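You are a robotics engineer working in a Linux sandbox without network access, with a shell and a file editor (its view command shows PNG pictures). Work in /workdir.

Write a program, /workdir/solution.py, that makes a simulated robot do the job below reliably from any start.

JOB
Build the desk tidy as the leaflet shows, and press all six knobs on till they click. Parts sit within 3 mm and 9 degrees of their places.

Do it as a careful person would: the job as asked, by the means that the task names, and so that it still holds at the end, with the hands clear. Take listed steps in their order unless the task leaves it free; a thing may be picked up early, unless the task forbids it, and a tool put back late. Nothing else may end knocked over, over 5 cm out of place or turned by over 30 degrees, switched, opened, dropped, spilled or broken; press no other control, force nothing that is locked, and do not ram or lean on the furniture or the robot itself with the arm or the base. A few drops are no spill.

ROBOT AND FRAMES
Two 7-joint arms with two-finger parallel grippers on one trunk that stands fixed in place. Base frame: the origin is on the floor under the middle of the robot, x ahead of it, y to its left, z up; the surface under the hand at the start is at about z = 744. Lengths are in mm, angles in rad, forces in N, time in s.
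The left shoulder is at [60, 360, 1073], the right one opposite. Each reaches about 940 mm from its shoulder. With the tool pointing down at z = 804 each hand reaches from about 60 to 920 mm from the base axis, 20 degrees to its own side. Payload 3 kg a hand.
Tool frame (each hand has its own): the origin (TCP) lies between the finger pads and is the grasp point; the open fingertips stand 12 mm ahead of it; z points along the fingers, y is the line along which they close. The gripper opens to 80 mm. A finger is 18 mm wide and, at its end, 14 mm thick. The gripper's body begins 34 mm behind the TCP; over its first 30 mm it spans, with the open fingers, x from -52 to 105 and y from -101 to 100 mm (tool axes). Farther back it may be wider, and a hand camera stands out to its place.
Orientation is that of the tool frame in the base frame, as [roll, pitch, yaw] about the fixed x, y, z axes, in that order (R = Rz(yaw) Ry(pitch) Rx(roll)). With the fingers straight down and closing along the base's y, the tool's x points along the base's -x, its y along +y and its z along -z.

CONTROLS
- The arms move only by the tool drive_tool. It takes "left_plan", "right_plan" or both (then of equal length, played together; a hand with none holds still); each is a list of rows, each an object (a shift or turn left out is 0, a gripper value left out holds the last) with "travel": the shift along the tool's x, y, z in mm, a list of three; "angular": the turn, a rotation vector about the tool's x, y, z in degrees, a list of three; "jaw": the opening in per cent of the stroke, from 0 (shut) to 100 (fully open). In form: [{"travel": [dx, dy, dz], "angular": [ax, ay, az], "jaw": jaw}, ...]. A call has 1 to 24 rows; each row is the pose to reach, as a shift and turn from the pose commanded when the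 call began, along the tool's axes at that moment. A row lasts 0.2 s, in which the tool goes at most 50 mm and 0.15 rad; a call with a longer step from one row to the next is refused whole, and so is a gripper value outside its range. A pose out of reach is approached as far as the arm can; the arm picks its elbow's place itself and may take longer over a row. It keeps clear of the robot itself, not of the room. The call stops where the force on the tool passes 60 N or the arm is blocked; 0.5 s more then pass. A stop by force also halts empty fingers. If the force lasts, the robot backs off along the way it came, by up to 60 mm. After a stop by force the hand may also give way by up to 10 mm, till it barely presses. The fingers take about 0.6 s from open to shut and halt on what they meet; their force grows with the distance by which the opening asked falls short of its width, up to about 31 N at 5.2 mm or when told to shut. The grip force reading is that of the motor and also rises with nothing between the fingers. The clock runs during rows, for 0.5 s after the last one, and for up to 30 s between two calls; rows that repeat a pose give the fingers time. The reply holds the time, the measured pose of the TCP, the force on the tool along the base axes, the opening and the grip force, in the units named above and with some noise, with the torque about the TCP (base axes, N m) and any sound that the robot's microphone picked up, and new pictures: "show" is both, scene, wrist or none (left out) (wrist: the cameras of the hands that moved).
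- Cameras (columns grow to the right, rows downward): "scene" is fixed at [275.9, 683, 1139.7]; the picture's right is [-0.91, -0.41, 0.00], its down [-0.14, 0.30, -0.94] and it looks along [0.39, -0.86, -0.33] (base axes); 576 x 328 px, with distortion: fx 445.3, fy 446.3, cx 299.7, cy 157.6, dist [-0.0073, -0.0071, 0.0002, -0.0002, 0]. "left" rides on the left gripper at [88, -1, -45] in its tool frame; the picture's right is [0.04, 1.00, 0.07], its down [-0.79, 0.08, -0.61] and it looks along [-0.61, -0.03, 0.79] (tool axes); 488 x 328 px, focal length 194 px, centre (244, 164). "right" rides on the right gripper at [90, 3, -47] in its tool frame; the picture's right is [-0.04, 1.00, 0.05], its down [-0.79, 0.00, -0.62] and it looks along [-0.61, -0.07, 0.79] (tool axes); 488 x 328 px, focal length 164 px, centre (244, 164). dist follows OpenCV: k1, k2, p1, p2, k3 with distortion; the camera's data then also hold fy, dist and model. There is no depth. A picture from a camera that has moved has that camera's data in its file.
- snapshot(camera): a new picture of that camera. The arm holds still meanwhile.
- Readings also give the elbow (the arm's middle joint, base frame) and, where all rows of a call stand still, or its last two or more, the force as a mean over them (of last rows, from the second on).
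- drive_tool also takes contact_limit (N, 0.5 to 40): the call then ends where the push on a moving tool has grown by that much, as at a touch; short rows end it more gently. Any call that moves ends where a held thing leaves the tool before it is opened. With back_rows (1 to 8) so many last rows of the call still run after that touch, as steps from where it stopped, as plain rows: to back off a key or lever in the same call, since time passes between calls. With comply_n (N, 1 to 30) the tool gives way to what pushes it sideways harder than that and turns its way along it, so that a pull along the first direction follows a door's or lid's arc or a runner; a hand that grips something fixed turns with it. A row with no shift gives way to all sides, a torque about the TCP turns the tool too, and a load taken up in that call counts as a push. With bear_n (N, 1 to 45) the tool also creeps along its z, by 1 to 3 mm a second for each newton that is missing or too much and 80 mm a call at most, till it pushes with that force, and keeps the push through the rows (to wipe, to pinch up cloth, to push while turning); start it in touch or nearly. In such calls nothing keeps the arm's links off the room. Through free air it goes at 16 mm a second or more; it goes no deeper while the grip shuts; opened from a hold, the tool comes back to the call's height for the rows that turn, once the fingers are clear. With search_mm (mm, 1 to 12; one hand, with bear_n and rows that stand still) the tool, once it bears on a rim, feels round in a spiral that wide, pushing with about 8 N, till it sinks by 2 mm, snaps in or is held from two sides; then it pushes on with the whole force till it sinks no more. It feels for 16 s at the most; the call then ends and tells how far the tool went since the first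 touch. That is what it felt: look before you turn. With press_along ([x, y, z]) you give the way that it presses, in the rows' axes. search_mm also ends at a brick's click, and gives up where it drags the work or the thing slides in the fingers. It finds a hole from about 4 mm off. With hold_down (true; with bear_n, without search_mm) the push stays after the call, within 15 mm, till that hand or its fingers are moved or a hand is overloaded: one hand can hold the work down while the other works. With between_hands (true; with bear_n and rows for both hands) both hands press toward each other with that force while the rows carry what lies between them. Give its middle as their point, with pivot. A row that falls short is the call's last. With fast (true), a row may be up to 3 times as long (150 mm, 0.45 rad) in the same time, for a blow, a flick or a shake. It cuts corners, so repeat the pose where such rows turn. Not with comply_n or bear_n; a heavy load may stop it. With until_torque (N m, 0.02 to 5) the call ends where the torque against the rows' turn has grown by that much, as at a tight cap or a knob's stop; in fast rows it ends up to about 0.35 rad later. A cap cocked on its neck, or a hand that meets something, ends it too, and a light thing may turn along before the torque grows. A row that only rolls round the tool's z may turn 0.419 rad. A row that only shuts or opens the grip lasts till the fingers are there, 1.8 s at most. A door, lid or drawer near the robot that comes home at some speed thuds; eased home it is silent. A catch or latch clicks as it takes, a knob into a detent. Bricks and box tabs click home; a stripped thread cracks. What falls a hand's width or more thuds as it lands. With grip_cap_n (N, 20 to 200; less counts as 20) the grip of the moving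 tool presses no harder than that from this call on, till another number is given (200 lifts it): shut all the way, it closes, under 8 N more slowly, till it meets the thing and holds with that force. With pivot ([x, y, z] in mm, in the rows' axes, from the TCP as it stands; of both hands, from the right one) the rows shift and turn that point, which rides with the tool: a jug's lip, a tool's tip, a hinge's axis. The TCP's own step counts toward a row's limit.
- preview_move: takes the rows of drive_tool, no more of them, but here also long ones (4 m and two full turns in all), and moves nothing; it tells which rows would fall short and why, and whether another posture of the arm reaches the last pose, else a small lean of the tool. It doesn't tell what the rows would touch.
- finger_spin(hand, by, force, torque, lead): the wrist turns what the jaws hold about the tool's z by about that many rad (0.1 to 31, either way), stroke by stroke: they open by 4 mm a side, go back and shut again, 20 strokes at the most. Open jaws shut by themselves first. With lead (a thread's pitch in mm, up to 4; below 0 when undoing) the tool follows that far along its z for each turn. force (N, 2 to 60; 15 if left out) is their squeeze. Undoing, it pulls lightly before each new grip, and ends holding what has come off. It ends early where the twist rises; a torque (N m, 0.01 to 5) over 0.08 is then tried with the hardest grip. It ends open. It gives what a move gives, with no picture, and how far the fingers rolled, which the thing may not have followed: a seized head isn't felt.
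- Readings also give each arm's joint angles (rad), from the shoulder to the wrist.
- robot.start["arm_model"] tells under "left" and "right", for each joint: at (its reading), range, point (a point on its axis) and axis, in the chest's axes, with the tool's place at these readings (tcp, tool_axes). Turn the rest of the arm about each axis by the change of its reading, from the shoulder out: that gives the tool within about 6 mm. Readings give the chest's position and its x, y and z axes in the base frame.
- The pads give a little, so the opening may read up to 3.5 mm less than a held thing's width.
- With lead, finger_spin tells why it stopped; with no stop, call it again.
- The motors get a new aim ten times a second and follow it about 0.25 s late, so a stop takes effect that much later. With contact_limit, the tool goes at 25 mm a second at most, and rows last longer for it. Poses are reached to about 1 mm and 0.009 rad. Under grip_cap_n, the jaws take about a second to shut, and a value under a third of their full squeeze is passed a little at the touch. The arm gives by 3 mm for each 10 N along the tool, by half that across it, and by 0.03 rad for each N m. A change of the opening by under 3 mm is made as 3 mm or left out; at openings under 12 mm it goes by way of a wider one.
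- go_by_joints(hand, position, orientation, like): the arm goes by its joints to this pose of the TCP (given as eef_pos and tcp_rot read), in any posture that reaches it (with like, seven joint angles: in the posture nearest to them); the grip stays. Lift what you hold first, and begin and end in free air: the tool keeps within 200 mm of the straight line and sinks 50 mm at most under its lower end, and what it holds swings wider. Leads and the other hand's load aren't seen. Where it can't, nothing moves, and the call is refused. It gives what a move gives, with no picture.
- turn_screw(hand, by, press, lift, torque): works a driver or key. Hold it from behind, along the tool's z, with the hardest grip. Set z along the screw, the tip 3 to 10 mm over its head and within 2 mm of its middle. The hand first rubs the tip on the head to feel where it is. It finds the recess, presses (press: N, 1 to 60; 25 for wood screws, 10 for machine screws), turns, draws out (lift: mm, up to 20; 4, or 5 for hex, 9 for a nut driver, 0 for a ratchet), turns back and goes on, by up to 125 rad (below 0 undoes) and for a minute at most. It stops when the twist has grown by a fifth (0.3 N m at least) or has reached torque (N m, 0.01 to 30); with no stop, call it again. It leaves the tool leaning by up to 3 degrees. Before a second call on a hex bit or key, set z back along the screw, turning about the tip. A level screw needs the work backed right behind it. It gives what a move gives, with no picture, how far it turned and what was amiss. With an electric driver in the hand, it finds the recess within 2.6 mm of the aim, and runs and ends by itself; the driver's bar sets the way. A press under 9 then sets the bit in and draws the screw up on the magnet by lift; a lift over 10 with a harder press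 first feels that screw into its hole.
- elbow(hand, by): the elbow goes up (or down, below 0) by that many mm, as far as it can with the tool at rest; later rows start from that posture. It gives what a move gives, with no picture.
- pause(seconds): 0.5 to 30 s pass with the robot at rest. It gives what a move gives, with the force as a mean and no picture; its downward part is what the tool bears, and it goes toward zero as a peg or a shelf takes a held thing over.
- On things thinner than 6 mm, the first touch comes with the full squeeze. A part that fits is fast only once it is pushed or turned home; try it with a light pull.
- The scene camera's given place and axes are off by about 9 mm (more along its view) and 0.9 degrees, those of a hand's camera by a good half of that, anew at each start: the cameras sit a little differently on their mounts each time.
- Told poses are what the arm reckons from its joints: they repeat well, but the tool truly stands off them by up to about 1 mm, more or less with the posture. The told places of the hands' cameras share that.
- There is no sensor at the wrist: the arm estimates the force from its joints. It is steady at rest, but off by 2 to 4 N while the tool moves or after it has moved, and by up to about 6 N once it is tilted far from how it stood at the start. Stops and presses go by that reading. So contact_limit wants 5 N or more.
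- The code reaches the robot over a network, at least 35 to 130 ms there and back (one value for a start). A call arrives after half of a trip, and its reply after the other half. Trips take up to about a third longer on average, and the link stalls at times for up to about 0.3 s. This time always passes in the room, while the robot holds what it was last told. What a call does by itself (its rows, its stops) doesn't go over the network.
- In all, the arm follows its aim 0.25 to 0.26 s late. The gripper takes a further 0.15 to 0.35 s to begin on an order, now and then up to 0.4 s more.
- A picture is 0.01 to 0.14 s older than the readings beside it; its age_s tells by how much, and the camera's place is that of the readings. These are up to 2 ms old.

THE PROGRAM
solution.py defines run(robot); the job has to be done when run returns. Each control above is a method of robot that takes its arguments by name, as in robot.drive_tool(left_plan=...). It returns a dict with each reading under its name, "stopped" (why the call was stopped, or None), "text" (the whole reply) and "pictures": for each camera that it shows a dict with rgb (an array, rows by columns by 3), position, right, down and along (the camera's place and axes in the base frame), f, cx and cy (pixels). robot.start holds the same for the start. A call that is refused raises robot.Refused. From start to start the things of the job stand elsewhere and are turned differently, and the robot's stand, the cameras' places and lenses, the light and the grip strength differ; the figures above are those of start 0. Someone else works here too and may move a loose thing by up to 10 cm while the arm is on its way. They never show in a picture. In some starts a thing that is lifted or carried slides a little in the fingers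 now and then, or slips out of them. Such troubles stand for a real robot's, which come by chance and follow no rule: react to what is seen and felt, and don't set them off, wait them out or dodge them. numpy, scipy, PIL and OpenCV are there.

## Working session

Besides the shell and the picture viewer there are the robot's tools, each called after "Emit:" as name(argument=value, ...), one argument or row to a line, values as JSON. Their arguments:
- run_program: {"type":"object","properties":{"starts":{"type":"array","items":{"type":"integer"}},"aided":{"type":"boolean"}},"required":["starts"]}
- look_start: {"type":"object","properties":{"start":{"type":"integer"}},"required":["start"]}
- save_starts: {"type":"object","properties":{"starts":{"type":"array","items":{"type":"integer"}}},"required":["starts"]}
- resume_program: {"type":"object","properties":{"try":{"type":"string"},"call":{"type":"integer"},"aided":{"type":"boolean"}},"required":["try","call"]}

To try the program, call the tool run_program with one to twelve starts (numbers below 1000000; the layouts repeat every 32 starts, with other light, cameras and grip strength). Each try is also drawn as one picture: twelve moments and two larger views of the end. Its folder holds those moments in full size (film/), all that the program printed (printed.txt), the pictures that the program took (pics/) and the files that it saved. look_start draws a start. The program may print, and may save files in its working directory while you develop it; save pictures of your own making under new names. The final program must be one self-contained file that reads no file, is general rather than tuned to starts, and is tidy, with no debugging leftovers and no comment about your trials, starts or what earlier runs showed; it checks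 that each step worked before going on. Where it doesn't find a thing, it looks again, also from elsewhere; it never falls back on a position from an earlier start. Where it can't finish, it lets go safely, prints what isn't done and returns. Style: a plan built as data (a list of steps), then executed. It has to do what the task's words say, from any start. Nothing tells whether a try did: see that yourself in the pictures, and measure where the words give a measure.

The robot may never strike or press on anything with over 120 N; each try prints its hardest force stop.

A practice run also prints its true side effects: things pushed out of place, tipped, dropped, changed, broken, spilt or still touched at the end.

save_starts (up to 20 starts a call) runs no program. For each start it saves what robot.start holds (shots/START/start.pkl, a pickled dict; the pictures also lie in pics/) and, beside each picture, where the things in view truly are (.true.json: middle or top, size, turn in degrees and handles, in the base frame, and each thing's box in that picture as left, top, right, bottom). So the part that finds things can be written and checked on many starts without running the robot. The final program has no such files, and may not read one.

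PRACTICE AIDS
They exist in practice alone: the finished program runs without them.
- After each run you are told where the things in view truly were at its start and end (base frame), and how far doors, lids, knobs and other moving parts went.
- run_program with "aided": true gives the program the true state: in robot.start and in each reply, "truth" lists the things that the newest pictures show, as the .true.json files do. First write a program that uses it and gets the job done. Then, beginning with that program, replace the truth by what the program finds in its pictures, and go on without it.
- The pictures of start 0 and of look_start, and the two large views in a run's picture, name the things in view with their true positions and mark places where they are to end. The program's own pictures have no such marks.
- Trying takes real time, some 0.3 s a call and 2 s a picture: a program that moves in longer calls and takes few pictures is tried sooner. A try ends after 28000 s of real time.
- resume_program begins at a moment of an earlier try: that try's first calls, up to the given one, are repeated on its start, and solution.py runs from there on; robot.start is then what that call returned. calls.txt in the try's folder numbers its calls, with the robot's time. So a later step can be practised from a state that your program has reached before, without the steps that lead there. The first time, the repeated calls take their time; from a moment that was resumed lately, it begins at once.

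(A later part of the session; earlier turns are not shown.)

View /workdir/runs/029_start169/film.png

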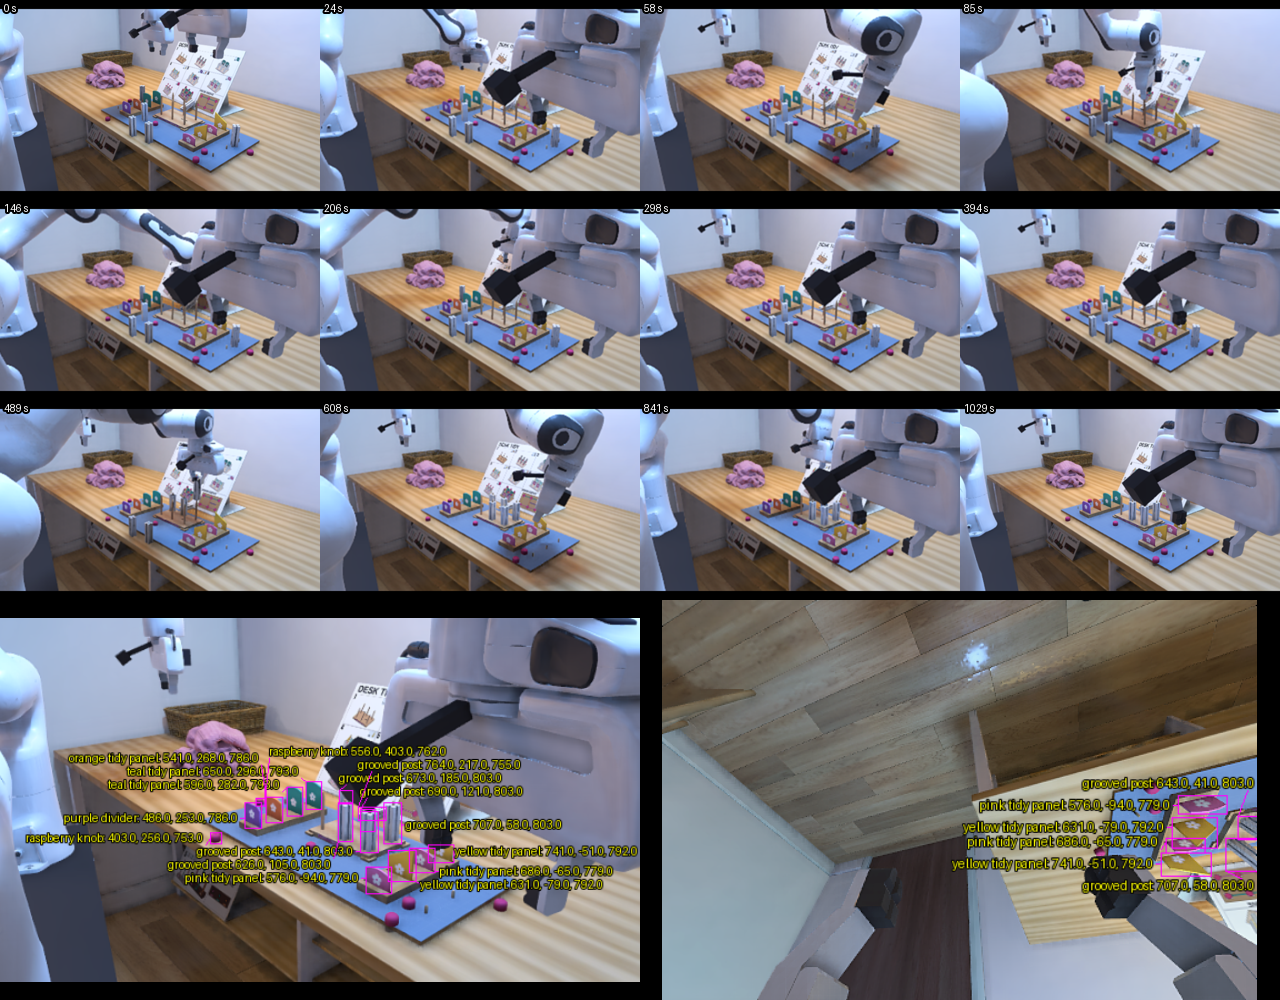

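```bash
cd /workdir && cat m41.py && sed -n 1,413p src/50_find.py
```

```text
from dev import *
run=sys.argv[1]; kind=sys.argv[2]; c=np.array(eval(sys.argv[3]),float)
O,T=pickle.load(open(f'runs/{run}/sv.pkl','rb')); V=[unpack(o) for o in O]
S=state(sorted(glob.glob(f'runs/{run}/state_0_*'),key=lambda f:int(f[:-4].split('_')[-1]))[0])
for v in V: v.move(inverse(register(v,S.mat,S.others())))
print(moved(inverse(S.kit),c)/S.scale); S.parts=[p for p in S.parts if length(p.middle-c)>30]
N=nearest_views(V,c+15*Z,S.others(),12); best=(None,0)
for i,(p,g) in enumerate(S.candidates(kind,V,())):
    if length((p-c)[:2])<50:
        g=list(g); f,cr=S.best_fit(kind,g,V,(4,4,6,.2,.2,.3)); print(i,p-c,g[0][:3,3]-c,g[0][:3,2],cr,f and (f.position-c,f.pose[:3,2],S.hover(f)))
        if cr>best[1]: best=(f,cr)
th=best[0] or S.thing(kind,shift(*c))
grid([draw(v,[th],3,S.others(),300) for v in N],4)
# ---------------------------------------------------------------- finding the kit

TABLE_HEIGHT = 744.0


def plane(pose, xs, ys):
    """A grid of points on the pose's xy plane, rows along x."""
    x, y = np.meshgrid(xs, ys, indexing="ij")
    return moved(pose, np.stack([x, y, 0 * x], -1)).astype(np.float32)


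def blend(views, points, value=lambda layers: layers):
    """Whiteness and colour at the points, or a value made of them, from the views that look down from near by."""
    total, count = 0, 0.1
    for view in views:
        layers = view.layers_at(points)
        rays = view.camera[:3, 3].astype(np.float32) - points
        weight = layers[..., 3:] * np.square(200 * rays[..., 2:] / np.square(rays).sum(-1, keepdims=True))
        total, count = total + weight * value(layers[..., :3]), count + weight
    return total / count


def rough_kit(views):
    """The kit's pose to about a centimetre, from the pattern of the blue mat."""
    cell = 5.0
    xs, ys = np.arange(150, 1100, cell), np.arange(-800, 800, cell)
    ground = plane(shift(z=TABLE_HEIGHT + MAT_THICKNESS), xs, ys)
    total, count = 0, 0
    for view in views:
        layers = view.layers_at(ground)
        blue, seen = layers[..., 2] - layers[..., 1], layers[..., 3].copy()
        blue -= cv2.blur(blue * seen, (41, 41)) / (cv2.blur(seen, (41, 41)) + 1e-3)
        total, count = total + seen * np.clip(blue, -0.3, 0.3), count + seen
    picture = (total / (count + 0.5)).astype(np.float32)
    us, vs = np.arange(-260, 261, cell), np.arange(-400, 401, cell)
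    matches = []
    for heading in np.arange(-36, 36.1, 1.5):
        x, y, _ = np.moveaxis(plane(turn(Z, -heading), us, vs), -1, 0) / 0.96
        rack = (abs(x) < 105) & (abs(abs(y) - RACK_Y) < 36)
        base = (abs(x - BASE_X) < 57) & (abs(y) < 92)
        mat = (abs(x) < MAT_X) & (abs(y) < MAT_Y) & ~rack & ~base
        area = (abs(x) < MAT_X + 40) & (abs(y) < MAT_Y + 50)
        pattern = ((mat - mat[area].mean()) * area).astype(np.float32)
        _, score, _, (j, i) = cv2.minMaxLoc(cv2.matchTemplate(picture, pattern, cv2.TM_CCORR))
        pose = shift(xs[i] - us[0], ys[j] - vs[0], TABLE_HEIGHT + MAT_THICKNESS) @ turn(Z, heading)
        matches.append((pose, score / abs(pattern).sum()))
    return max(matches, key=lambda match: match[1])[0]


def fit_kit(views, kit, scale, rounds):
    """Fits the kit's pose and scale and both cameras' mounts; returns pose, scale and agreement."""
    nominal = mat_shape() + base_shape()
    lenses = {view.hand: view.lens for view in views}
    sigmas = [15, 15, 15, 0.0005, 0.0005, 0.05, 0.04] + 2 * ([4] * 3 + [0.007] * 3) + [0.25] * 3 * len(views)
    for radii in rounds:
        whole = Thing("kit", nominal.scaled(scale), kit)
        sights = [(view, *visible_marks(view, whole, [])) for view in views]

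        def model(values):
            pose = kit @ motion(values[:3], values[3:6]) @ np.diag([1 + values[6]] * 3 + [1])
            errors = {hand: motion(v[:3], v[3:]) for hand, v in zip(HANDS, values[7:19].reshape(2, 6))}
            return [view.matrix(shift(*slack) @ view.camera @ errors[view.hand]) @ pose
                    for view, slack in zip(views, values[19:].reshape(-1, 3))]

        fit = fit_edges(sights, model, sigmas, radii)
        kit, scale = kit @ motion(fit.values[:3], fit.values[3:6]), scale * (1 + fit.values[6])
        for hand, change in zip(HANDS, fit.values[7:19].reshape(2, 6)):
            lenses[hand].error = lenses[hand].error @ motion(change[:3], change[3:])
    return kit, scale, fit.agreement


def calibrate(views, rough):
    """The kit's pose and scale, fitted from first guesses at several heights till one agrees, or None."""
    for height, scale in itertools.product((-4, -12, 4, -18, 10), (0.96, 1.0, 0.92)):
        for view in views:
            view.lens.error = np.eye(4)
        kit, scale, agreement = fit_kit(views, rough @ shift(z=height), scale,
                                        [(10, 8, 6), (6, 4, 3), (3, 2, 2), (1.5, 1.5)])
        if agreement > 0.8:
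            return kit, scale
    return None


def find_leaflet(views, table):
    """The leaflet on its stand: the leaning plane behind the mat on which the views agree most."""
    ys = np.arange(-400, 400, 4)
    details = []
    for view in views:
        white = view.layers[..., 0]
        detail = cv2.GaussianBlur(white, (0, 0), 1) - cv2.GaussianBlur(white, (0, 0), 4)
        details.append(np.clip(detail, -0.15, 0.15) * view.layers[..., 3])

    def sheet(x, heading):
        return table @ shift(x) @ turn(Z, heading) @ turn(Y, LEAFLET_LEAN - 90)

    def accord(place):
        points = plane(sheet(*place), np.arange(10, 200, 4), ys)
        seen = np.array([sample(detail, project(view.matrix().astype(np.float32), points)[0])
                         for view, detail in zip(views, details)])
        return (np.square(seen.sum(0)) - np.square(seen).sum(0)) / (np.square(seen).sum(0).mean(0) + 0.01)

    best = (215, 0)
    for xs, headings in ((np.arange(-80, 81, 8), np.arange(-21, 22, 3)), (np.arange(-6, 7, 2), np.arange(-2, 2.1, 0.5))):
        best = max(itertools.product(best[0] + xs, best[1] + headings), key=lambda place: accord(place).mean())
    ys = np.arange(-450, 450)
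    white = np.median(blend(views, plane(sheet(*best), np.arange(10, 150, 2), ys))[..., 0], 0)
    lines = ndimage.maximum_filter1d(np.clip(ndimage.gaussian_filter1d(white, 4) - white, 0, 0.08), 2)
    middle, column = max(itertools.product(range(-200, 200), np.arange(115, 150, 0.5)),
                         key=lambda c: np.interp(c[0] + c[1] * LEAFLET_LINES, ys, lines).sum())
    shape = block((-5, 2.25 * column), around(0, 1.57 * column), (-100, 1))
    return Thing("leaflet", shape, sheet(*best) @ shift(y=middle))


# ---------------------------------------------------------------- finding the parts

CELL = 2.0
SURE = 0.85


def nearest_views(views, point, others, count=10):
    showing = [view for view in views if view.shows(point[None], others)[0]]
    return sorted(showing, key=lambda view: length(view.camera[:3, 3] - point))[:count]


def local_mean(picture, inside, heading=0.0):
    """The picture's mean over the region inside(x, y), turned to the heading, around each place."""
    span = np.arange(-46, 47, CELL)
    x, y, _ = np.moveaxis(plane(turn(Z, -heading), span, span), -1, 0)
    kernel = inside(x, y).astype(np.float32)
    return cv2.filter2D(np.float32(picture), -1, kernel / kernel.sum())


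def ring_mean(picture, inner, outer):
    return local_mean(picture, lambda x, y: (inner <= np.hypot(x, y)) & (np.hypot(x, y) < outer))


def peaks(score, least):
    return list(zip(*np.nonzero((score == ndimage.maximum_filter(score, 11)) & (score > least))))


def standing_posts(views, ground, scale):
    """Scores, places and first guesses where the views show a post's end with its dark bore."""
    points = ground + np.float32(scale * POST_LENGTH * Z)
    white = blend(views, points)[..., 0]
    face = ring_mean(white, 5, 11)
    bore = face - ring_mean(white, 0, 2.5)
    score = np.minimum(bore, 0.4 * bore + 3 * (face - ring_mean(white, 16, 22)))
    angles = np.linspace(0, 2 * np.pi, 48, endpoint=False)
    circle = scale * np.c_[np.cos(angles), np.sin(angles), 0 * angles]
    for peak in peaks(score, 0.15):
        rim = blend(views, points[peak] + np.array([9 * circle, 11 * circle, 13 * circle]))[..., 0]
        heading = np.angle((rim * np.exp(4j * angles)).sum(), deg=True) / 4 + 45
        middle = points[peak] - scale * POST_LENGTH / 2 * Z
        yield score[peak], middle, [shift(*middle) @ turn(Z, heading)]


def best_change(merit, probes, frame, bounds, order, seed):
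    """The pose near the frame at which the probes, rows of x, y, z and weight, gather the most merit.

    The bounds are those of three shifts and of three turns about the axes in this order.
    """
    def loss(changes):
        turns = Rotation.from_euler(order, changes[3:].T).as_matrix()
        points = probes[:, :3] @ turns.transpose(0, 2, 1) + changes[:3].T[:, None]
        return -merit(moved(frame, points).astype(np.float32)) @ probes[:, 3]

    best = differential_evolution(loss, bounds, popsize=30, maxiter=50, recombination=0.9, seed=seed,
                                  polish=False, vectorized=True, updating="deferred").x
    return frame @ motion(best[:3], Rotation.from_euler(order, best[3:]).as_rotvec())


def align_stripes(views, scale, face, seed):
    """The post whose upper face, near this one, shows its two white stripes best."""
    across = [(-17, -0.5), (-13, -1), (-9.5, 1.2), (-4.5, 1.2), (0, -1.8), (4.5, 1.2), (9.5, 1.2), (13, -1), (17, -0.5)]
    probes = [(x, y, 0, weight) for x in range(-32, 33, 8) for y, weight in across]
    probes += [(side * x, y, 0, weight) for side in (1, -1) for x, weight in ((38, 2), (42, -2)) for y in (-7, 7)]
    bounds = [(-15, 15), (-9, 9), (-13, 22), (-0.8, 0.8), (-0.8, 0.8), (-0.25, 0.25)]
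    face = best_change(lambda points: blend(views, points)[..., 0], scale * np.array(probes), face, bounds, "xyz", seed)
    return face @ shift(z=-scale * POST_WIDTH / 2) @ turn(Y, 90)


def lying_posts(views, ground, scale):
    """Scores, places and first guesses where the views show the two white stripes of a post's side."""
    def bands(heading, offset, half):
        return [local_mean(white, lambda x, y: (abs(x) < 38) & (abs(y - offset) < half), heading + a) for a in (0, 180)]

    points = ground + np.float32(scale * POST_WIDTH * Z)
    white = blend(views, points)[..., 0]
    headings = np.arange(0, 180, 10)
    scores = [np.minimum(*bands(heading, 7, 3)) - np.maximum(*bands(heading, 18, 5)) for heading in headings]
    score, best = np.max(scores, 0), np.argmax(scores, 0)
    for peak in peaks(score, 0.08):
        face = shift(*points[peak]) @ turn(Z, headings[best[peak]])
        align = partial(align_stripes, nearest_views(views, points[peak], []), scale, face)
        yield score[peak], points[peak], map(align, range(2))


def loose_knobs(views, ground, scale):
    """Scores, places and first guesses where the views show a spot of the knobs' colour."""
    points = ground + np.float32(scale * KNOB_HEIGHT / 2 * Z)
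    tint = blend(views, points)[..., 1:] @ unit(COLOURS["knob"])
    spot = ring_mean(tint, 0, 11)
    score = np.minimum(spot - 0.3, spot - ring_mean(tint, 18, 24))
    attitudes = [np.eye(4), turn(Y, 180)] + [turn(Z, a) @ turn(Y, b) for b in (90, 35, 145) for a in range(0, 360, 60)]
    for peak in peaks(score, 0.2):
        yield score[peak], points[peak], [shift(*points[peak]) @ attitude for attitude in attitudes]


def loose_panels(kind, views, ground, scale):
    """Scores, places and first guesses where the views agree on a patch of this panel's colour."""
    def likeness(views, points):
        return blend(views, points, lambda v: np.exp(-np.square(length(v[..., None, 1:] - COLOURS[kind]) / 0.4)))[..., 0]

    ring = scale * np.array(PANEL_OUTLINES[kind], float)
    middle = (0, ring[ring[:, 1] > 20, 1].mean() / 2)
    rim = np.array(prism_marks(ring - middle, 0, 0, 7, False))
    probes = np.vstack([np.c_[rim[:, 0] + out * rim[:, 2], np.full(len(rim), weight)]
                        for out, weight in ((-10, 0.6), (-2.5, 1), (2.5, -1))])

    def guesses(point):
        bounds = [(-20, 20), (-20, 20), (-15, 15), (-3.2, 3.2), (-1.7, 1.7), (-1.7, 1.7)]
        for seed in range(2):
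            face = best_change(partial(likeness, nearest_views(views, point, [], 6)), probes, shift(*point), bounds, "zyx", seed)
            for flip, angle in itertools.product((0, 180) if kind == "yellow" else (0,), range(0, 360, 90)):
                yield face @ turn(Y, flip) @ turn(Z, angle) @ shift(*np.negative(middle)) @ turn(X, -90)

    for height in (PANEL_THICKNESS, 35, 85):
        points = ground + np.float32(scale * height * Z)
        score = ring_mean(likeness(views, points), 0, 18)
        for peak in peaks(score, max(0.2, 0.7 * score.max())):
            yield score[peak], points[peak], guesses(points[peak])


def colour_of(panel, views, others):
    points = plane(panel.pose @ turn(X, 90), (-21, -17, 17, 21), (22, 26, 30, 34)).reshape(-1, 3)
    others = [other for other in others if other is not panel]
    seen = [view.layers_at(points[None])[0, view.shows(points, others), 1:3] for view in views]
    return np.median(np.vstack(seen + [(0, 0)]), 0)


class Scene:
    """Where the kit, the leaflet and all parts are."""

    def __init__(self, views, kit, scale):
        self.scale = scale
        shapes = {kind: panel_shape(outline) for kind, outline in PANEL_OUTLINES.items()}
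        shapes.update(post=post_shape(), knob=knob_shape(), mat=mat_shape(), base=base_shape())
        self.shapes = {kind: shape.scaled(scale) for kind, shape in shapes.items()}
        self.mat, self.base = self.thing("mat", kit), self.thing("base", kit)
        self.table = Thing("table", block((-900, 900), (-1200, 1200), (-40, 0)), self.place(0, 0, -MAT_THICKNESS))
        self.leaflet = find_leaflet(views, self.table.pose)
        self.parts = []

    @property
    def kit(self):
        return self.mat.pose

    def thing(self, kind, pose):
        return Thing(kind, self.shapes[kind], pose)

    def place(self, x, y, z, heading=0.0):
        """The pose at these nominal coordinates of the kit."""
        return self.kit @ shift(*self.scale * np.array([x, y, z])) @ turn(Z, heading)

    def others(self, *left_out):
        return [thing for thing in [self.table, self.mat, self.base, self.leaflet, *self.parts]
                if thing not in left_out]

    def obstacles(self, *left_out):
        return np.vstack([thing.boxes for thing in self.others(*left_out)])

    def on_mat(self, *left_out):
        """The mat and all that rides on it."""
        back, border = inverse(self.kit), self.scale * np.array([MAT_X, MAT_Y])
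        return [self.mat, self.base] + [part for part in self.parts if part not in left_out
                                        and (abs(moved(back, part.middle)[:2]) < border).all()]

    def built_in(self, kind=None):
        return [part for part in self.parts if part.built_in and kind in (None, part.kind)]

    def slots(self):
        return [self.place(x, y, RACK_FLOOR, heading) for x, y in RACK_SLOTS for heading in (90, -90)]

    def slot_of(self, pose):
        """The pose in which a panel stands straight in the rack's slot that it is in, or None."""
        for slot in self.slots():
            within = inverse(slot) @ pose
            if (abs(within[:3, 3]) < (8, 4, 4)).all() and length(rotation_of(within)) < 0.15:
                return slot @ shift(within[0, 3])
        return None

    def as_gripped(self, part):
        """The pose that the part takes between level fingers."""
        if part.kind in PANEL_OUTLINES:
            slot = self.slot_of(part.pose)
            return part.pose if slot is None else slot
        if abs(part.pose[2, 2]) < 0.98:
            return along(part.position, part.pose[:3, 2])
        return nudged(part.pose, np.r_[0, 0, 0, cross(part.pose[:3, 2], np.sign(part.pose[2, 2]) * Z)])

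    def loose(self, kind):
        return [part for part in self.parts if part.kind == kind and not part.built_in]

    def missing(self, kind):
        return STOCK[kind] - sum(part.kind == kind for part in self.parts)

    def hover(self, thing):
        """How far the thing's edges are from what could bear it; below 0 they sink in."""
        tips = np.vstack([np.vstack(thing.shape.solids) * (1, 1, share) for share in (1, 0.7, 0.4, 0.1)])
        tips = np.array([box(*np.c_[tip, tip]) for tip in tips])
        return clearance(moved_boxes(thing.pose, tips), self.obstacles(thing, self.leaflet))

    def settle(self, thing):
        """Stands a thing that seems to rest flat exactly on the level under it."""
        upward = abs(thing.pose[2, :3]).argmax()
        axis = thing.pose[:3, upward] * np.sign(thing.pose[2, upward])
        if degrees_between(axis, Z) < (9 if thing.kind == "knob" and upward == 2 else 2.5):
            thing.pose = nudged(thing.pose, np.r_[0, 0, 0, cross(axis, self.kit[:3, 2])])
        foot = moved(inverse(self.kit) @ thing.pose, np.vstack(thing.shape.solids))[:, 2].min()
        error = min(self.scale * np.array(LEVELS) - foot, key=abs)
        if abs(error) < 2:
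            thing.pose = shift(z=error) @ thing.pose
        return thing

    def best_fit(self, kind, guesses, views, sigmas):
        """The thing that the best of the first guesses leads to, and how credible it is (0 to 1)."""
        def attempts():
            yield from itertools.product(guesses, (2.5, 5))
            if best[1] > 0.55 and kind != "knob":
                changes = [turn(X, 3), turn(X, -3)] + [shift(*far * axis) for axis in (Y, X, Z) for far in (3, -3)]
                yield from ((best[0].pose @ change, 2.5) for change in changes)

        views = nearest_views(views, self.thing(kind, guesses[0]).middle + 8 * Z, self.others())
        best = (None, 0.0)
        for guess, radius in attempts():
            thing = self.thing(kind, guess)
            fit_thing(thing, views, self.others(), sigmas, (radius, 0.8 * radius, 2))
            fit = fit_thing(thing, views, self.others(), sigmas, (2, 1.5))
            hover = self.hover(thing)
            unsupported = max(0, (hover if kind in PANEL_OUTLINES else abs(hover)) - 1.5)
            credit = fit.agreement * min(1, fit.count / 40) - 0.05 * unsupported
            if credit > best[1]:
                best = (thing, credit)
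            if credit > (0.95 if kind == "knob" else SURE):
                break
        return best

    def find_racked_panels(self, views):
        """Tells by colour which panel stands in which slot of the racks, and fits each."""
        kinds = [kind for kind in PANEL_OUTLINES for _ in range(STOCK[kind])]
        stand_ins = [self.thing("orange", self.place(x, y, RACK_FLOOR, 90)) for x, y in RACK_SLOTS]
        colours = np.array([colour_of(panel, views, stand_ins) for panel in stand_ins])
        unlike = length(colours[:, None] - [COLOURS[kind] for kind in kinds])
        for panel, k in zip(stand_ins, linear_sum_assignment(unlike)[1]):
            self.parts.append(self.thing(kinds[k], panel.pose))
        for panel in self.parts[-len(kinds):]:
            self.parts.remove(panel)
            guesses = [panel.pose @ turn(Z, a) for a in (0, 180)]
            found, agreement = self.best_fit(panel.kind, guesses, views, (2, 1, 0.5, 0.03, 0.01, 0.02))
            if agreement > 0.6:
                self.parts.append(self.settle(found))

    def forget_moved(self, views):
        """Drops the loose parts that the views do not show where they were."""
        for part in [part for part in self.parts if not part.built_in]:
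            near = [view for view in views if length(view.camera[:3, 3] - part.middle) < 300]
            trial = self.thing(part.kind, part.pose)
            fit = fit_thing(trial, near, self.others(part), (1, 1, 1, 0.03, 0.03, 0.03))
            if fit.count > 60 and fit.agreement < 0.45:
                self.parts.remove(part)

    def candidates(self, kind, views, hints):
        """Places with first guesses for a part of this kind: the hinted poses, then the likeliest in the views."""
        for pose in [*hints, *self.slots() * (kind in PANEL_OUTLINES)]:
            yield self.thing(kind, pose).middle, [pose]
        finders = {"post": [standing_posts, lying_posts], "knob": [loose_knobs]}.get(kind, [partial(loose_panels, kind)])
        grounds = [plane(self.place(0, 0, z), np.arange(-290, 290, CELL), np.arange(-530, 530, CELL))
                   for z in (0, -MAT_THICKNESS, BASE_TOP, RACK_TOP)]
        likeliest = []
        for finder in finders:
            found = [one for ground in grounds for one in finder(views, ground, self.scale) if self.vacant(one[1])]
            likeliest += sorted(found, key=lambda one: -one[0])[:35]
        for _, point, guesses in sorted(likeliest, key=lambda one: -one[0]):
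            yield point, guesses

    def vacant(self, point):
        taken = np.vstack([thing.boxes for thing in [self.leaflet, *self.parts]])
        return clearance(np.array([box(*np.c_[point, point])]), taken) > 3

    def find_loose(self, kind, views, least, hints=()):
        """Adds the missing parts of this kind that the views show for sure, or else with the least credit."""
        doubtful = []
        for point, guesses in self.candidates(kind, views, hints):
            if self.vacant(point):
                found, credit = self.best_fit(kind, list(guesses), views, (4, 4, 6, 0.2, 0.2, 0.3))
                if credit > SURE:
                    self.add_if_new(found, views)
                elif credit > least:
                    doubtful.append((credit, found))
            if not self.missing(kind):
                return
        for _, found in sorted(doubtful, key=lambda one: -one[0]):
            self.add_if_new(found, views)

    def add_if_new(self, thing, views):
        """Adds the thing if it can be a part of its kind that is not known yet."""
        if thing.kind in PANEL_OUTLINES and length(colour_of(thing, views, self.others()) - COLOURS[thing.kind]) > 0.5:
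            return
        if self.missing(thing.kind) and all(length(thing.middle - other.middle) > 8 and clearance(thing.boxes, other.boxes) > -6
                                            for other in [self.leaflet, *self.parts]):
            self.parts.append(self.settle(thing))
```

```bash
cd /workdir && ls runs/029_start169 | head -30; cut -c1-220 runs/029_start169/printed.txt | head -40; cat t_common.py | head -120
```

```text
calls.txt
film
film.png
log.pkl
pics
printed.txt
solution.py
state_0_156.pkl
state_0_68.pkl
state_1_177.pkl
state_20_435.pkl
state_2_197.pkl
state_3_247.pkl
state_4_268.pkl
state_5_288.pkl
state_5_355.pkl
state_5_435.pkl
sv.pkl
views.pkl
scale 0.9450576138730961 kit [613.69 101.45 754.65] {}
STEP 0 back middle post call 68
 RAKE post@[182, 66, 14] z[-0.9, 0.1, -0.4] y0.01 ('left', '[176, 65, 40] lean-10 hd15', array([-0., 25., -0.]))
    #74 {'stopped': "stopped in row 5 (left hand): contact"}
back middle post: the post part had to be drawn into the open
 searched #76-156 missing ['post'] [] [(0.0, 0.0), (0.0, 0.32), (0.0, 0.0), (0.0, 0.0), (0.0, 0.0)]
 pick left 1.9 [-65, 88, 72] lean0 hd-22 -> [85, 0, 84] lean0 hd0  t=360
  #160 refit post 0.99/114 [ 0.08  0.21 -0.01  0.64]
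  #162 refit post 0.99/114 [ 0.29 -0.27 -0.03 -1.  ]
  #167 hold 0.95/113 [-0.08  0.2   0.02  0.04  0.    0.05]
  steer [ 0.17 -0.6  86.79] [-0.14  0.11 -0.32]
  lower -0.8 67.1 [ 0.56 -0.28 66.19] [-0.7 -1.1 -1.3]
  lower 0.7 -1.0 [ 0.31 -0.41 -0.31] [ 0.3 -0.2 -1.1]
  #177 refit seat 1.00/111 [ 0.04  0.19 -0.13 -0.32]
STEP 1 back left post call 177
 pick left 1.6 [93, 308, 72] lean0 hd27 -> [85, 70, 84] lean0 hd0  t=423
  #180 refit post 0.96/111 [-0.03  0.15 -0.   -0.26]
  #182 refit post 1.00/114 [ 0.21  0.2  -0.04  0.05]
  #187 hold 0.95/111 [-0.4  -0.06 -0.    0.08  0.    0.01]
  steer [ 0.16 -0.61 86.34] [-0.23  0.16  0.18]
  lower -0.4 67.1 [ 0.37 -0.57 66.64] [-2.  -0.4  0.5]
  lower 1.1 -1.0 [ 0.59 -0.05  0.06] [ 0.1 -1.7  0.6]
  #197 refit seat 0.99/111 [ 0.11 -0.55 -0.55  0.41]
STEP 2 back right post call 197
 pick right 1.9 [37, -290, 72] lean0 hd43 -> [85, -70, 84] lean0 hd0  t=453
  #201 refit post 1.00/110 [ 0.3  -0.11  0.    0.08]
  #203 refit post 0.98/95 [ 0.28  0.44 -0.04 -0.35]
  #208 hold 0.77/94 [ 0.04  0.04  0.2   0.02  0.04 -0.  ]
  SLID post true-believed in tool axes [ 0.11 -0.02 13.17] tilt 0 0 after fit [ 0.07 -0.06 12.98]
  steer [-0.81  0.12 86.99] [ 0.22 -0.08 -0.3 ]
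  lower -0.1 67.1 [-0.57  0.27 66.89] [ 0.9 -0.9  1.1]
    #214 {'stopped': "stopped in row 14 (right hand): contact"}
  lower 13.5 -1.0 [ 0.25  0.25 12.39] [1.8 0.2 1.7]
    #215 {'stopped': "stopped in row 3 (right hand): contact"}
  lower 13.5 -1.0 [ 0.55  0.4  12.43] [ 0.1 -0.2  1.6]
back right post: it jams on its way down
  #222 WIDE2 0.80/180 [ 0.44 -0.12  8.16 -0.06 -0.56 -0.07]
 REROUTE [84, -70, 93] lean0 hd179 True
  #225 hold 0.77/86 [-0.37  0.02  0.51 -0.01 -0.27  0.05]
  SLID post true-believed in tool axes [-0.53  0.4   6.58] tilt 1 0 after fit [-0.16  0.38  6.08]
import pickle,time
np.set_printoptions(precision=2,suppress=True,linewidth=200)
def d6(a,b):
    d=difference(a,b); d[3:]=np.degrees(d[3:]); return d
def pack(v): return dict(hand=v.hand,tool=v.tool,told=v.told,inner=v.inner,rgb=v.rgb.astype('u1'),gap=getattr(v,'gap',80),err=v.lens.error)
def save_state(b,name):
    S=b.scene
    pickle.dump(dict(kit=S.kit,scale=S.scale,base=S.base.pose,leaf=(S.leaflet.pose,S.leaflet.shape.boxes[0]),parts=[(p.kind,p.pose,p.built_in) for p in S.parts],lens={h:b.arms.lens[h].error for h in HANDS},hand=b.hand,command=b.arms.command,bias=b.arms.bias),open(name,'wb'))
LOG=[]
class Proxy:
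    def __init__(s,r,n=0): s.r=r; s.n=n; s.drop=0; s.start=r.start; s.Refused=r.Refused; s.truth=r.start.get('truth')
    def __getattr__(s,k):
        def f(**a):
            if k=='drive_tool' and s.drop:
                (key,rows),=a.items(); n=int(min(len(rows),DROP['rng'].choice([4,5,5,7,9,12,15,20]))); rows=rows[:n]; rows[max(0,n-2)]['jaw']=min(100,s.drop/.8); s.drop=0
                s.r.drive_tool(**{key:rows}); o=s.r.drive_tool(**{key:[{'jaw':0}]}); s.n+=2; o['stopped']='TEST row %d: the held thing left the tool'%n
            else: s.n+=1; o=getattr(s.r,k)(**a)
            s.truth=o.get('truth') or s.truth
            LOG.append((s.n,k,{q:o[q] for q in o if q=='t' or q.startswith(('left_','right_'))}))
            x={q:o[q] for q in o if not q.startswith(('left_','right_','chest','left joints','right joints','stopped in')) and q not in('t','text','pictures','truth','stops so far') and o[q]}
            if x: print('    #%d'%s.n,str(x).replace('the force on the tool changed by as much as was asked; the commanded pose now lies on the row\'s line, as far along as the tool got','contact')[:300])
            return o
        return f
def load_state(b,name):
    d=pickle.load(open(name,'rb')); g=globals(); keep=g['find_leaflet']; lp=d['leaf']
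    g['find_leaflet']=lambda v,t:Thing('leaflet',block(*np.c_[lp[1][0]-lp[1][4],lp[1][0]+lp[1][4]]),lp[0]); S=b.scene=Scene([],d['kit'],d['scale']); g['find_leaflet']=keep
    S.base.pose=d['base']; S.parts=[Thing(k,S.shapes[k],p,bi) for k,p,bi in d['parts']]
    for h in HANDS: b.arms.lens[h].error=d['lens'][h]
    b.hand,b.arms.bias=d['hand'],d['bias']; b.arms.command=d.get('command',b.arms.command); b.arms.doubt={h:covariance(.5,.002 if 'command' in d else .008) for h in HANDS}; b.planner=Planner(S,b.arms)
def tdesc(S,T):
    L=inverse(S.kit)@T; return '%s lean%d hd%d'%((L[:3,3]/S.scale).round().astype(int).tolist(),degrees_between(L[:3,2],-Z)*(1 if L[2,0]<0 else -1),np.degrees(np.arctan2(-L[0,1],L[1,1])))
VIEWS=[]
def wrap(cls,name,after,before=None):
    if not hasattr(cls,name): return
    f=getattr(cls,name)
    def g(s,*a,**k):
        c=before(s,*a,**k) if before else None; r=f(s,*a,**k)
        if after: after(s,c,r,*a,**k)
        return r
    setattr(cls,name,g)
_fe=fit_edges; FITS=[]
def fit_edges(*a):
    f=_fe(*a)
    if len(a[2])==9: FITS.append(f)
    return f
def keep(b,v):
    v.gap=b.arms.gap(v.hand); VIEWS.append((b.arms.robot.n,pack(v),[(p.kind,p.pose,p.built_in,p is b.held) for p in b.scene.parts],b.arms.robot.truth))
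def _obs(b,c,v,*a,**k):
    d=d6(b.scene.kit,c)[[0,1,5]]; f=max(FITS,key=lambda f:f.agreement)
    if FITS[0].agreement<.8 or abs(d*[1,1,4]).max()>1.5: print('  #%d kit %.2f %.2f/%d'%(b.arms.robot.n,FITS[0].agreement,f.agreement,f.count),d)
    keep(b,v)
wrap(Builder,'observe',_obs,lambda b,*a,**k:(FITS.clear(),b.scene.kit)[1])
wrap(Builder,'refit',lambda b,c,f,p,*a,**k:print('  #%d refit'%b.arms.robot.n,p.kind,'%.2f/%d'%(f.agreement,f.count),d6(p.pose,c)[[0,1,2,5]]),lambda b,p,*a,**k:p.pose)
_ff=fit_from; LASTFIT=[None]
def fit_from(*a,**k):
    LASTFIT[0]=_ff(*a,**k); return LASTFIT[0]
wrap(Builder,'look_at_seat',lambda b,c,r,p,s:print('  #%d refit seat %.2f/%d'%(b.arms.robot.n,LASTFIT[0].agreement,LASTFIT[0].count),d6(p.pose,s)[[0,1,2,5]]))
_ft=fit_thing; FT=[]
def fit_thing(*a,**k):
    FT.append(_ft(*a,**k)); return FT[-1]
wrap(Builder,'check_hold',lambda b,c,f,*a,**k:print('  #%d hold %.2f/%d'%(b.arms.robot.n,FT[0].agreement,FT[0].count),d6(b.in_hand,c)),lambda b,*a,**k:(FT.clear(),b.in_hand)[1])
SLOG=[]; wrap(Scene,'best_fit',lambda S,c,r,k,*a:SLOG.append((k,0,r[1])))
wrap(Builder,'find_kit',lambda b,c,r:pickle.dump(([pack(v) for v in r[0]],b.arms.robot.truth),open('sv.pkl','wb')))
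def _fih(b,c,f,V):
    print('  #%d WIDE%d %.2f/%d'%(b.arms.robot.n,len(V),f.agreement,f.count),d6(inverse(V[0].tool)@b.held.pose@inverse(b.in_hand),np.eye(4)))
    if len(V)>1: [keep(b,v) for v in V]
wrap(Builder,'find_in_hand',_fih)
wrap(Builder,'steer',lambda b,c,r,g,h:print('  steer',(b.foot(b.held.pose)-b.foot(g))@g[:3,:3],d6(b.held.pose,g)[3:]))
wrap(Builder,'lower',lambda b,c,r,g,h,*a,**k:print('  lower',round(r,1),round(h,1),(b.foot(b.held.pose)-b.foot(g))@g[:3,:3],b.arms.force(b.hand)))
def _true(b,c,f,v):
    T=b.arms.robot.truth; p=b.held
    if not T: return
    S=np.vstack(p.shape.solids); mid=(S.min(0)+S.max(0))/2; pose=v.tool@c; m=moved(pose,mid)
    t=min(T,key=lambda t:length(t['centre']-m)); d=t['centre']-m; tilt=degrees_between(pose[:3,2],Z); tilt=min(tilt,180-tilt)
    if p.kind in t['name'] and length(d)<25 and (length(d)>1.9 or abs(min(t['tilt'],180-t['tilt'])-tilt)>1.9): print('  SLID',p.kind,'true-believed in tool axes',d@v.tool[:3,:3],'tilt',t['tilt'],round(tilt),'after fit',(t['centre']-moved(p.pose,mid))@v.tool[:3,:3])
wrap(Builder,'check_hold',_true,lambda b,*a,**k:b.in_hand)
def _pick(b):
    t=b.transfer; print(' pick',t.hand,round(t.cost,1),tdesc(b.scene,t.start.pose@t.take),'->',tdesc(b.scene,t.end.pose@t.leave),'' if t.end.final else 'STOPOVER','t=%d'%b.arms.reading['t'])
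wrap(Builder,'pick',None,_pick)
wrap(Planner,'reroute',lambda P,c,r,t,i,s:r and print(' REROUTE',tdesc(P.scene,t.end.pose@t.leave),t.end.final))
wrap(Planner,'rake',lambda P,c,r,p:print(' RAKE',pdesc(P.scene,p),r and (r[0],tdesc(P.scene,r[1]),(r[2]@P.scene.kit[:3,:3]).round())))
def pdesc(S,p): return '%s@%s z%s y%s'%(p.kind,(moved(inverse(S.kit),p.middle)/S.scale).round().astype(int).tolist(),(p.pose[:3,2]@S.kit[:3,:3]).round(1).tolist(),round(abs(p.pose[2,1]),2))
DROP=dict(p=0,rng=np.random.default_rng(0),left=0)
def _trav(b,*a,**k):
    if b.held and DROP['left']>0 and DROP['rng'].random()<DROP['p']: b.arms.robot.drop=b.arms.gap(b.hand)+10; DROP['left']-=1
wrap(Builder,'travel',None,_trav)
def _fetch(b,st):
    if getattr(b,'searched',0): b.searched=0; save_state(b,'state_%d_%d.pkl'%(PLAN.index(st),b.arms.robot.n))
wrap(Builder,'fetch',None,_fetch)
wrap(Builder,'push',lambda b,c,r,f:print('  push',b.clicked,max([o.get(b.hand+'_ft_force',[0,0,0]) for n,k,o in LOG[c:]],key=lambda f:f[2])),lambda b,f:len(LOG))
def _srch(b,c,r,k,*a):
    b.searched=1; new=[p for p in b.scene.parts if p not in c[1]]
    if SLOG[c[0]:] or any(map(b.scene.missing,STOCK)): print(' searched #%d-%d missing'%(c[2],b.arms.robot.n),[k for k in STOCK if b.scene.missing(k)],[pdesc(b.scene,p) for p in new],[(round(float(s),2),round(float(g),2)) for a,s,g in SLOG[c[0]:] if s<1 or g>.5][-5:])
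wrap(Builder,'search',_srch,lambda b,*a:(len(SLOG),list(b.scene.parts),b.arms.robot.n))
wrap(Builder,'press_top',None,lambda b,p,f:print(' PRESS_TOP',p.kind))
def _track(A,c,r,h,sent,doubt):
    d=d6(A.command[h],sent); LOG[-1][2]['miss']=d6(A.told_pose(h),sent); LOG[-1][2]['fix']=d; LOG[-1][2]['hand']=h; LOG[-1][2]['stop']=np.any(doubt)
wrap(Arms,'track',_track)
```

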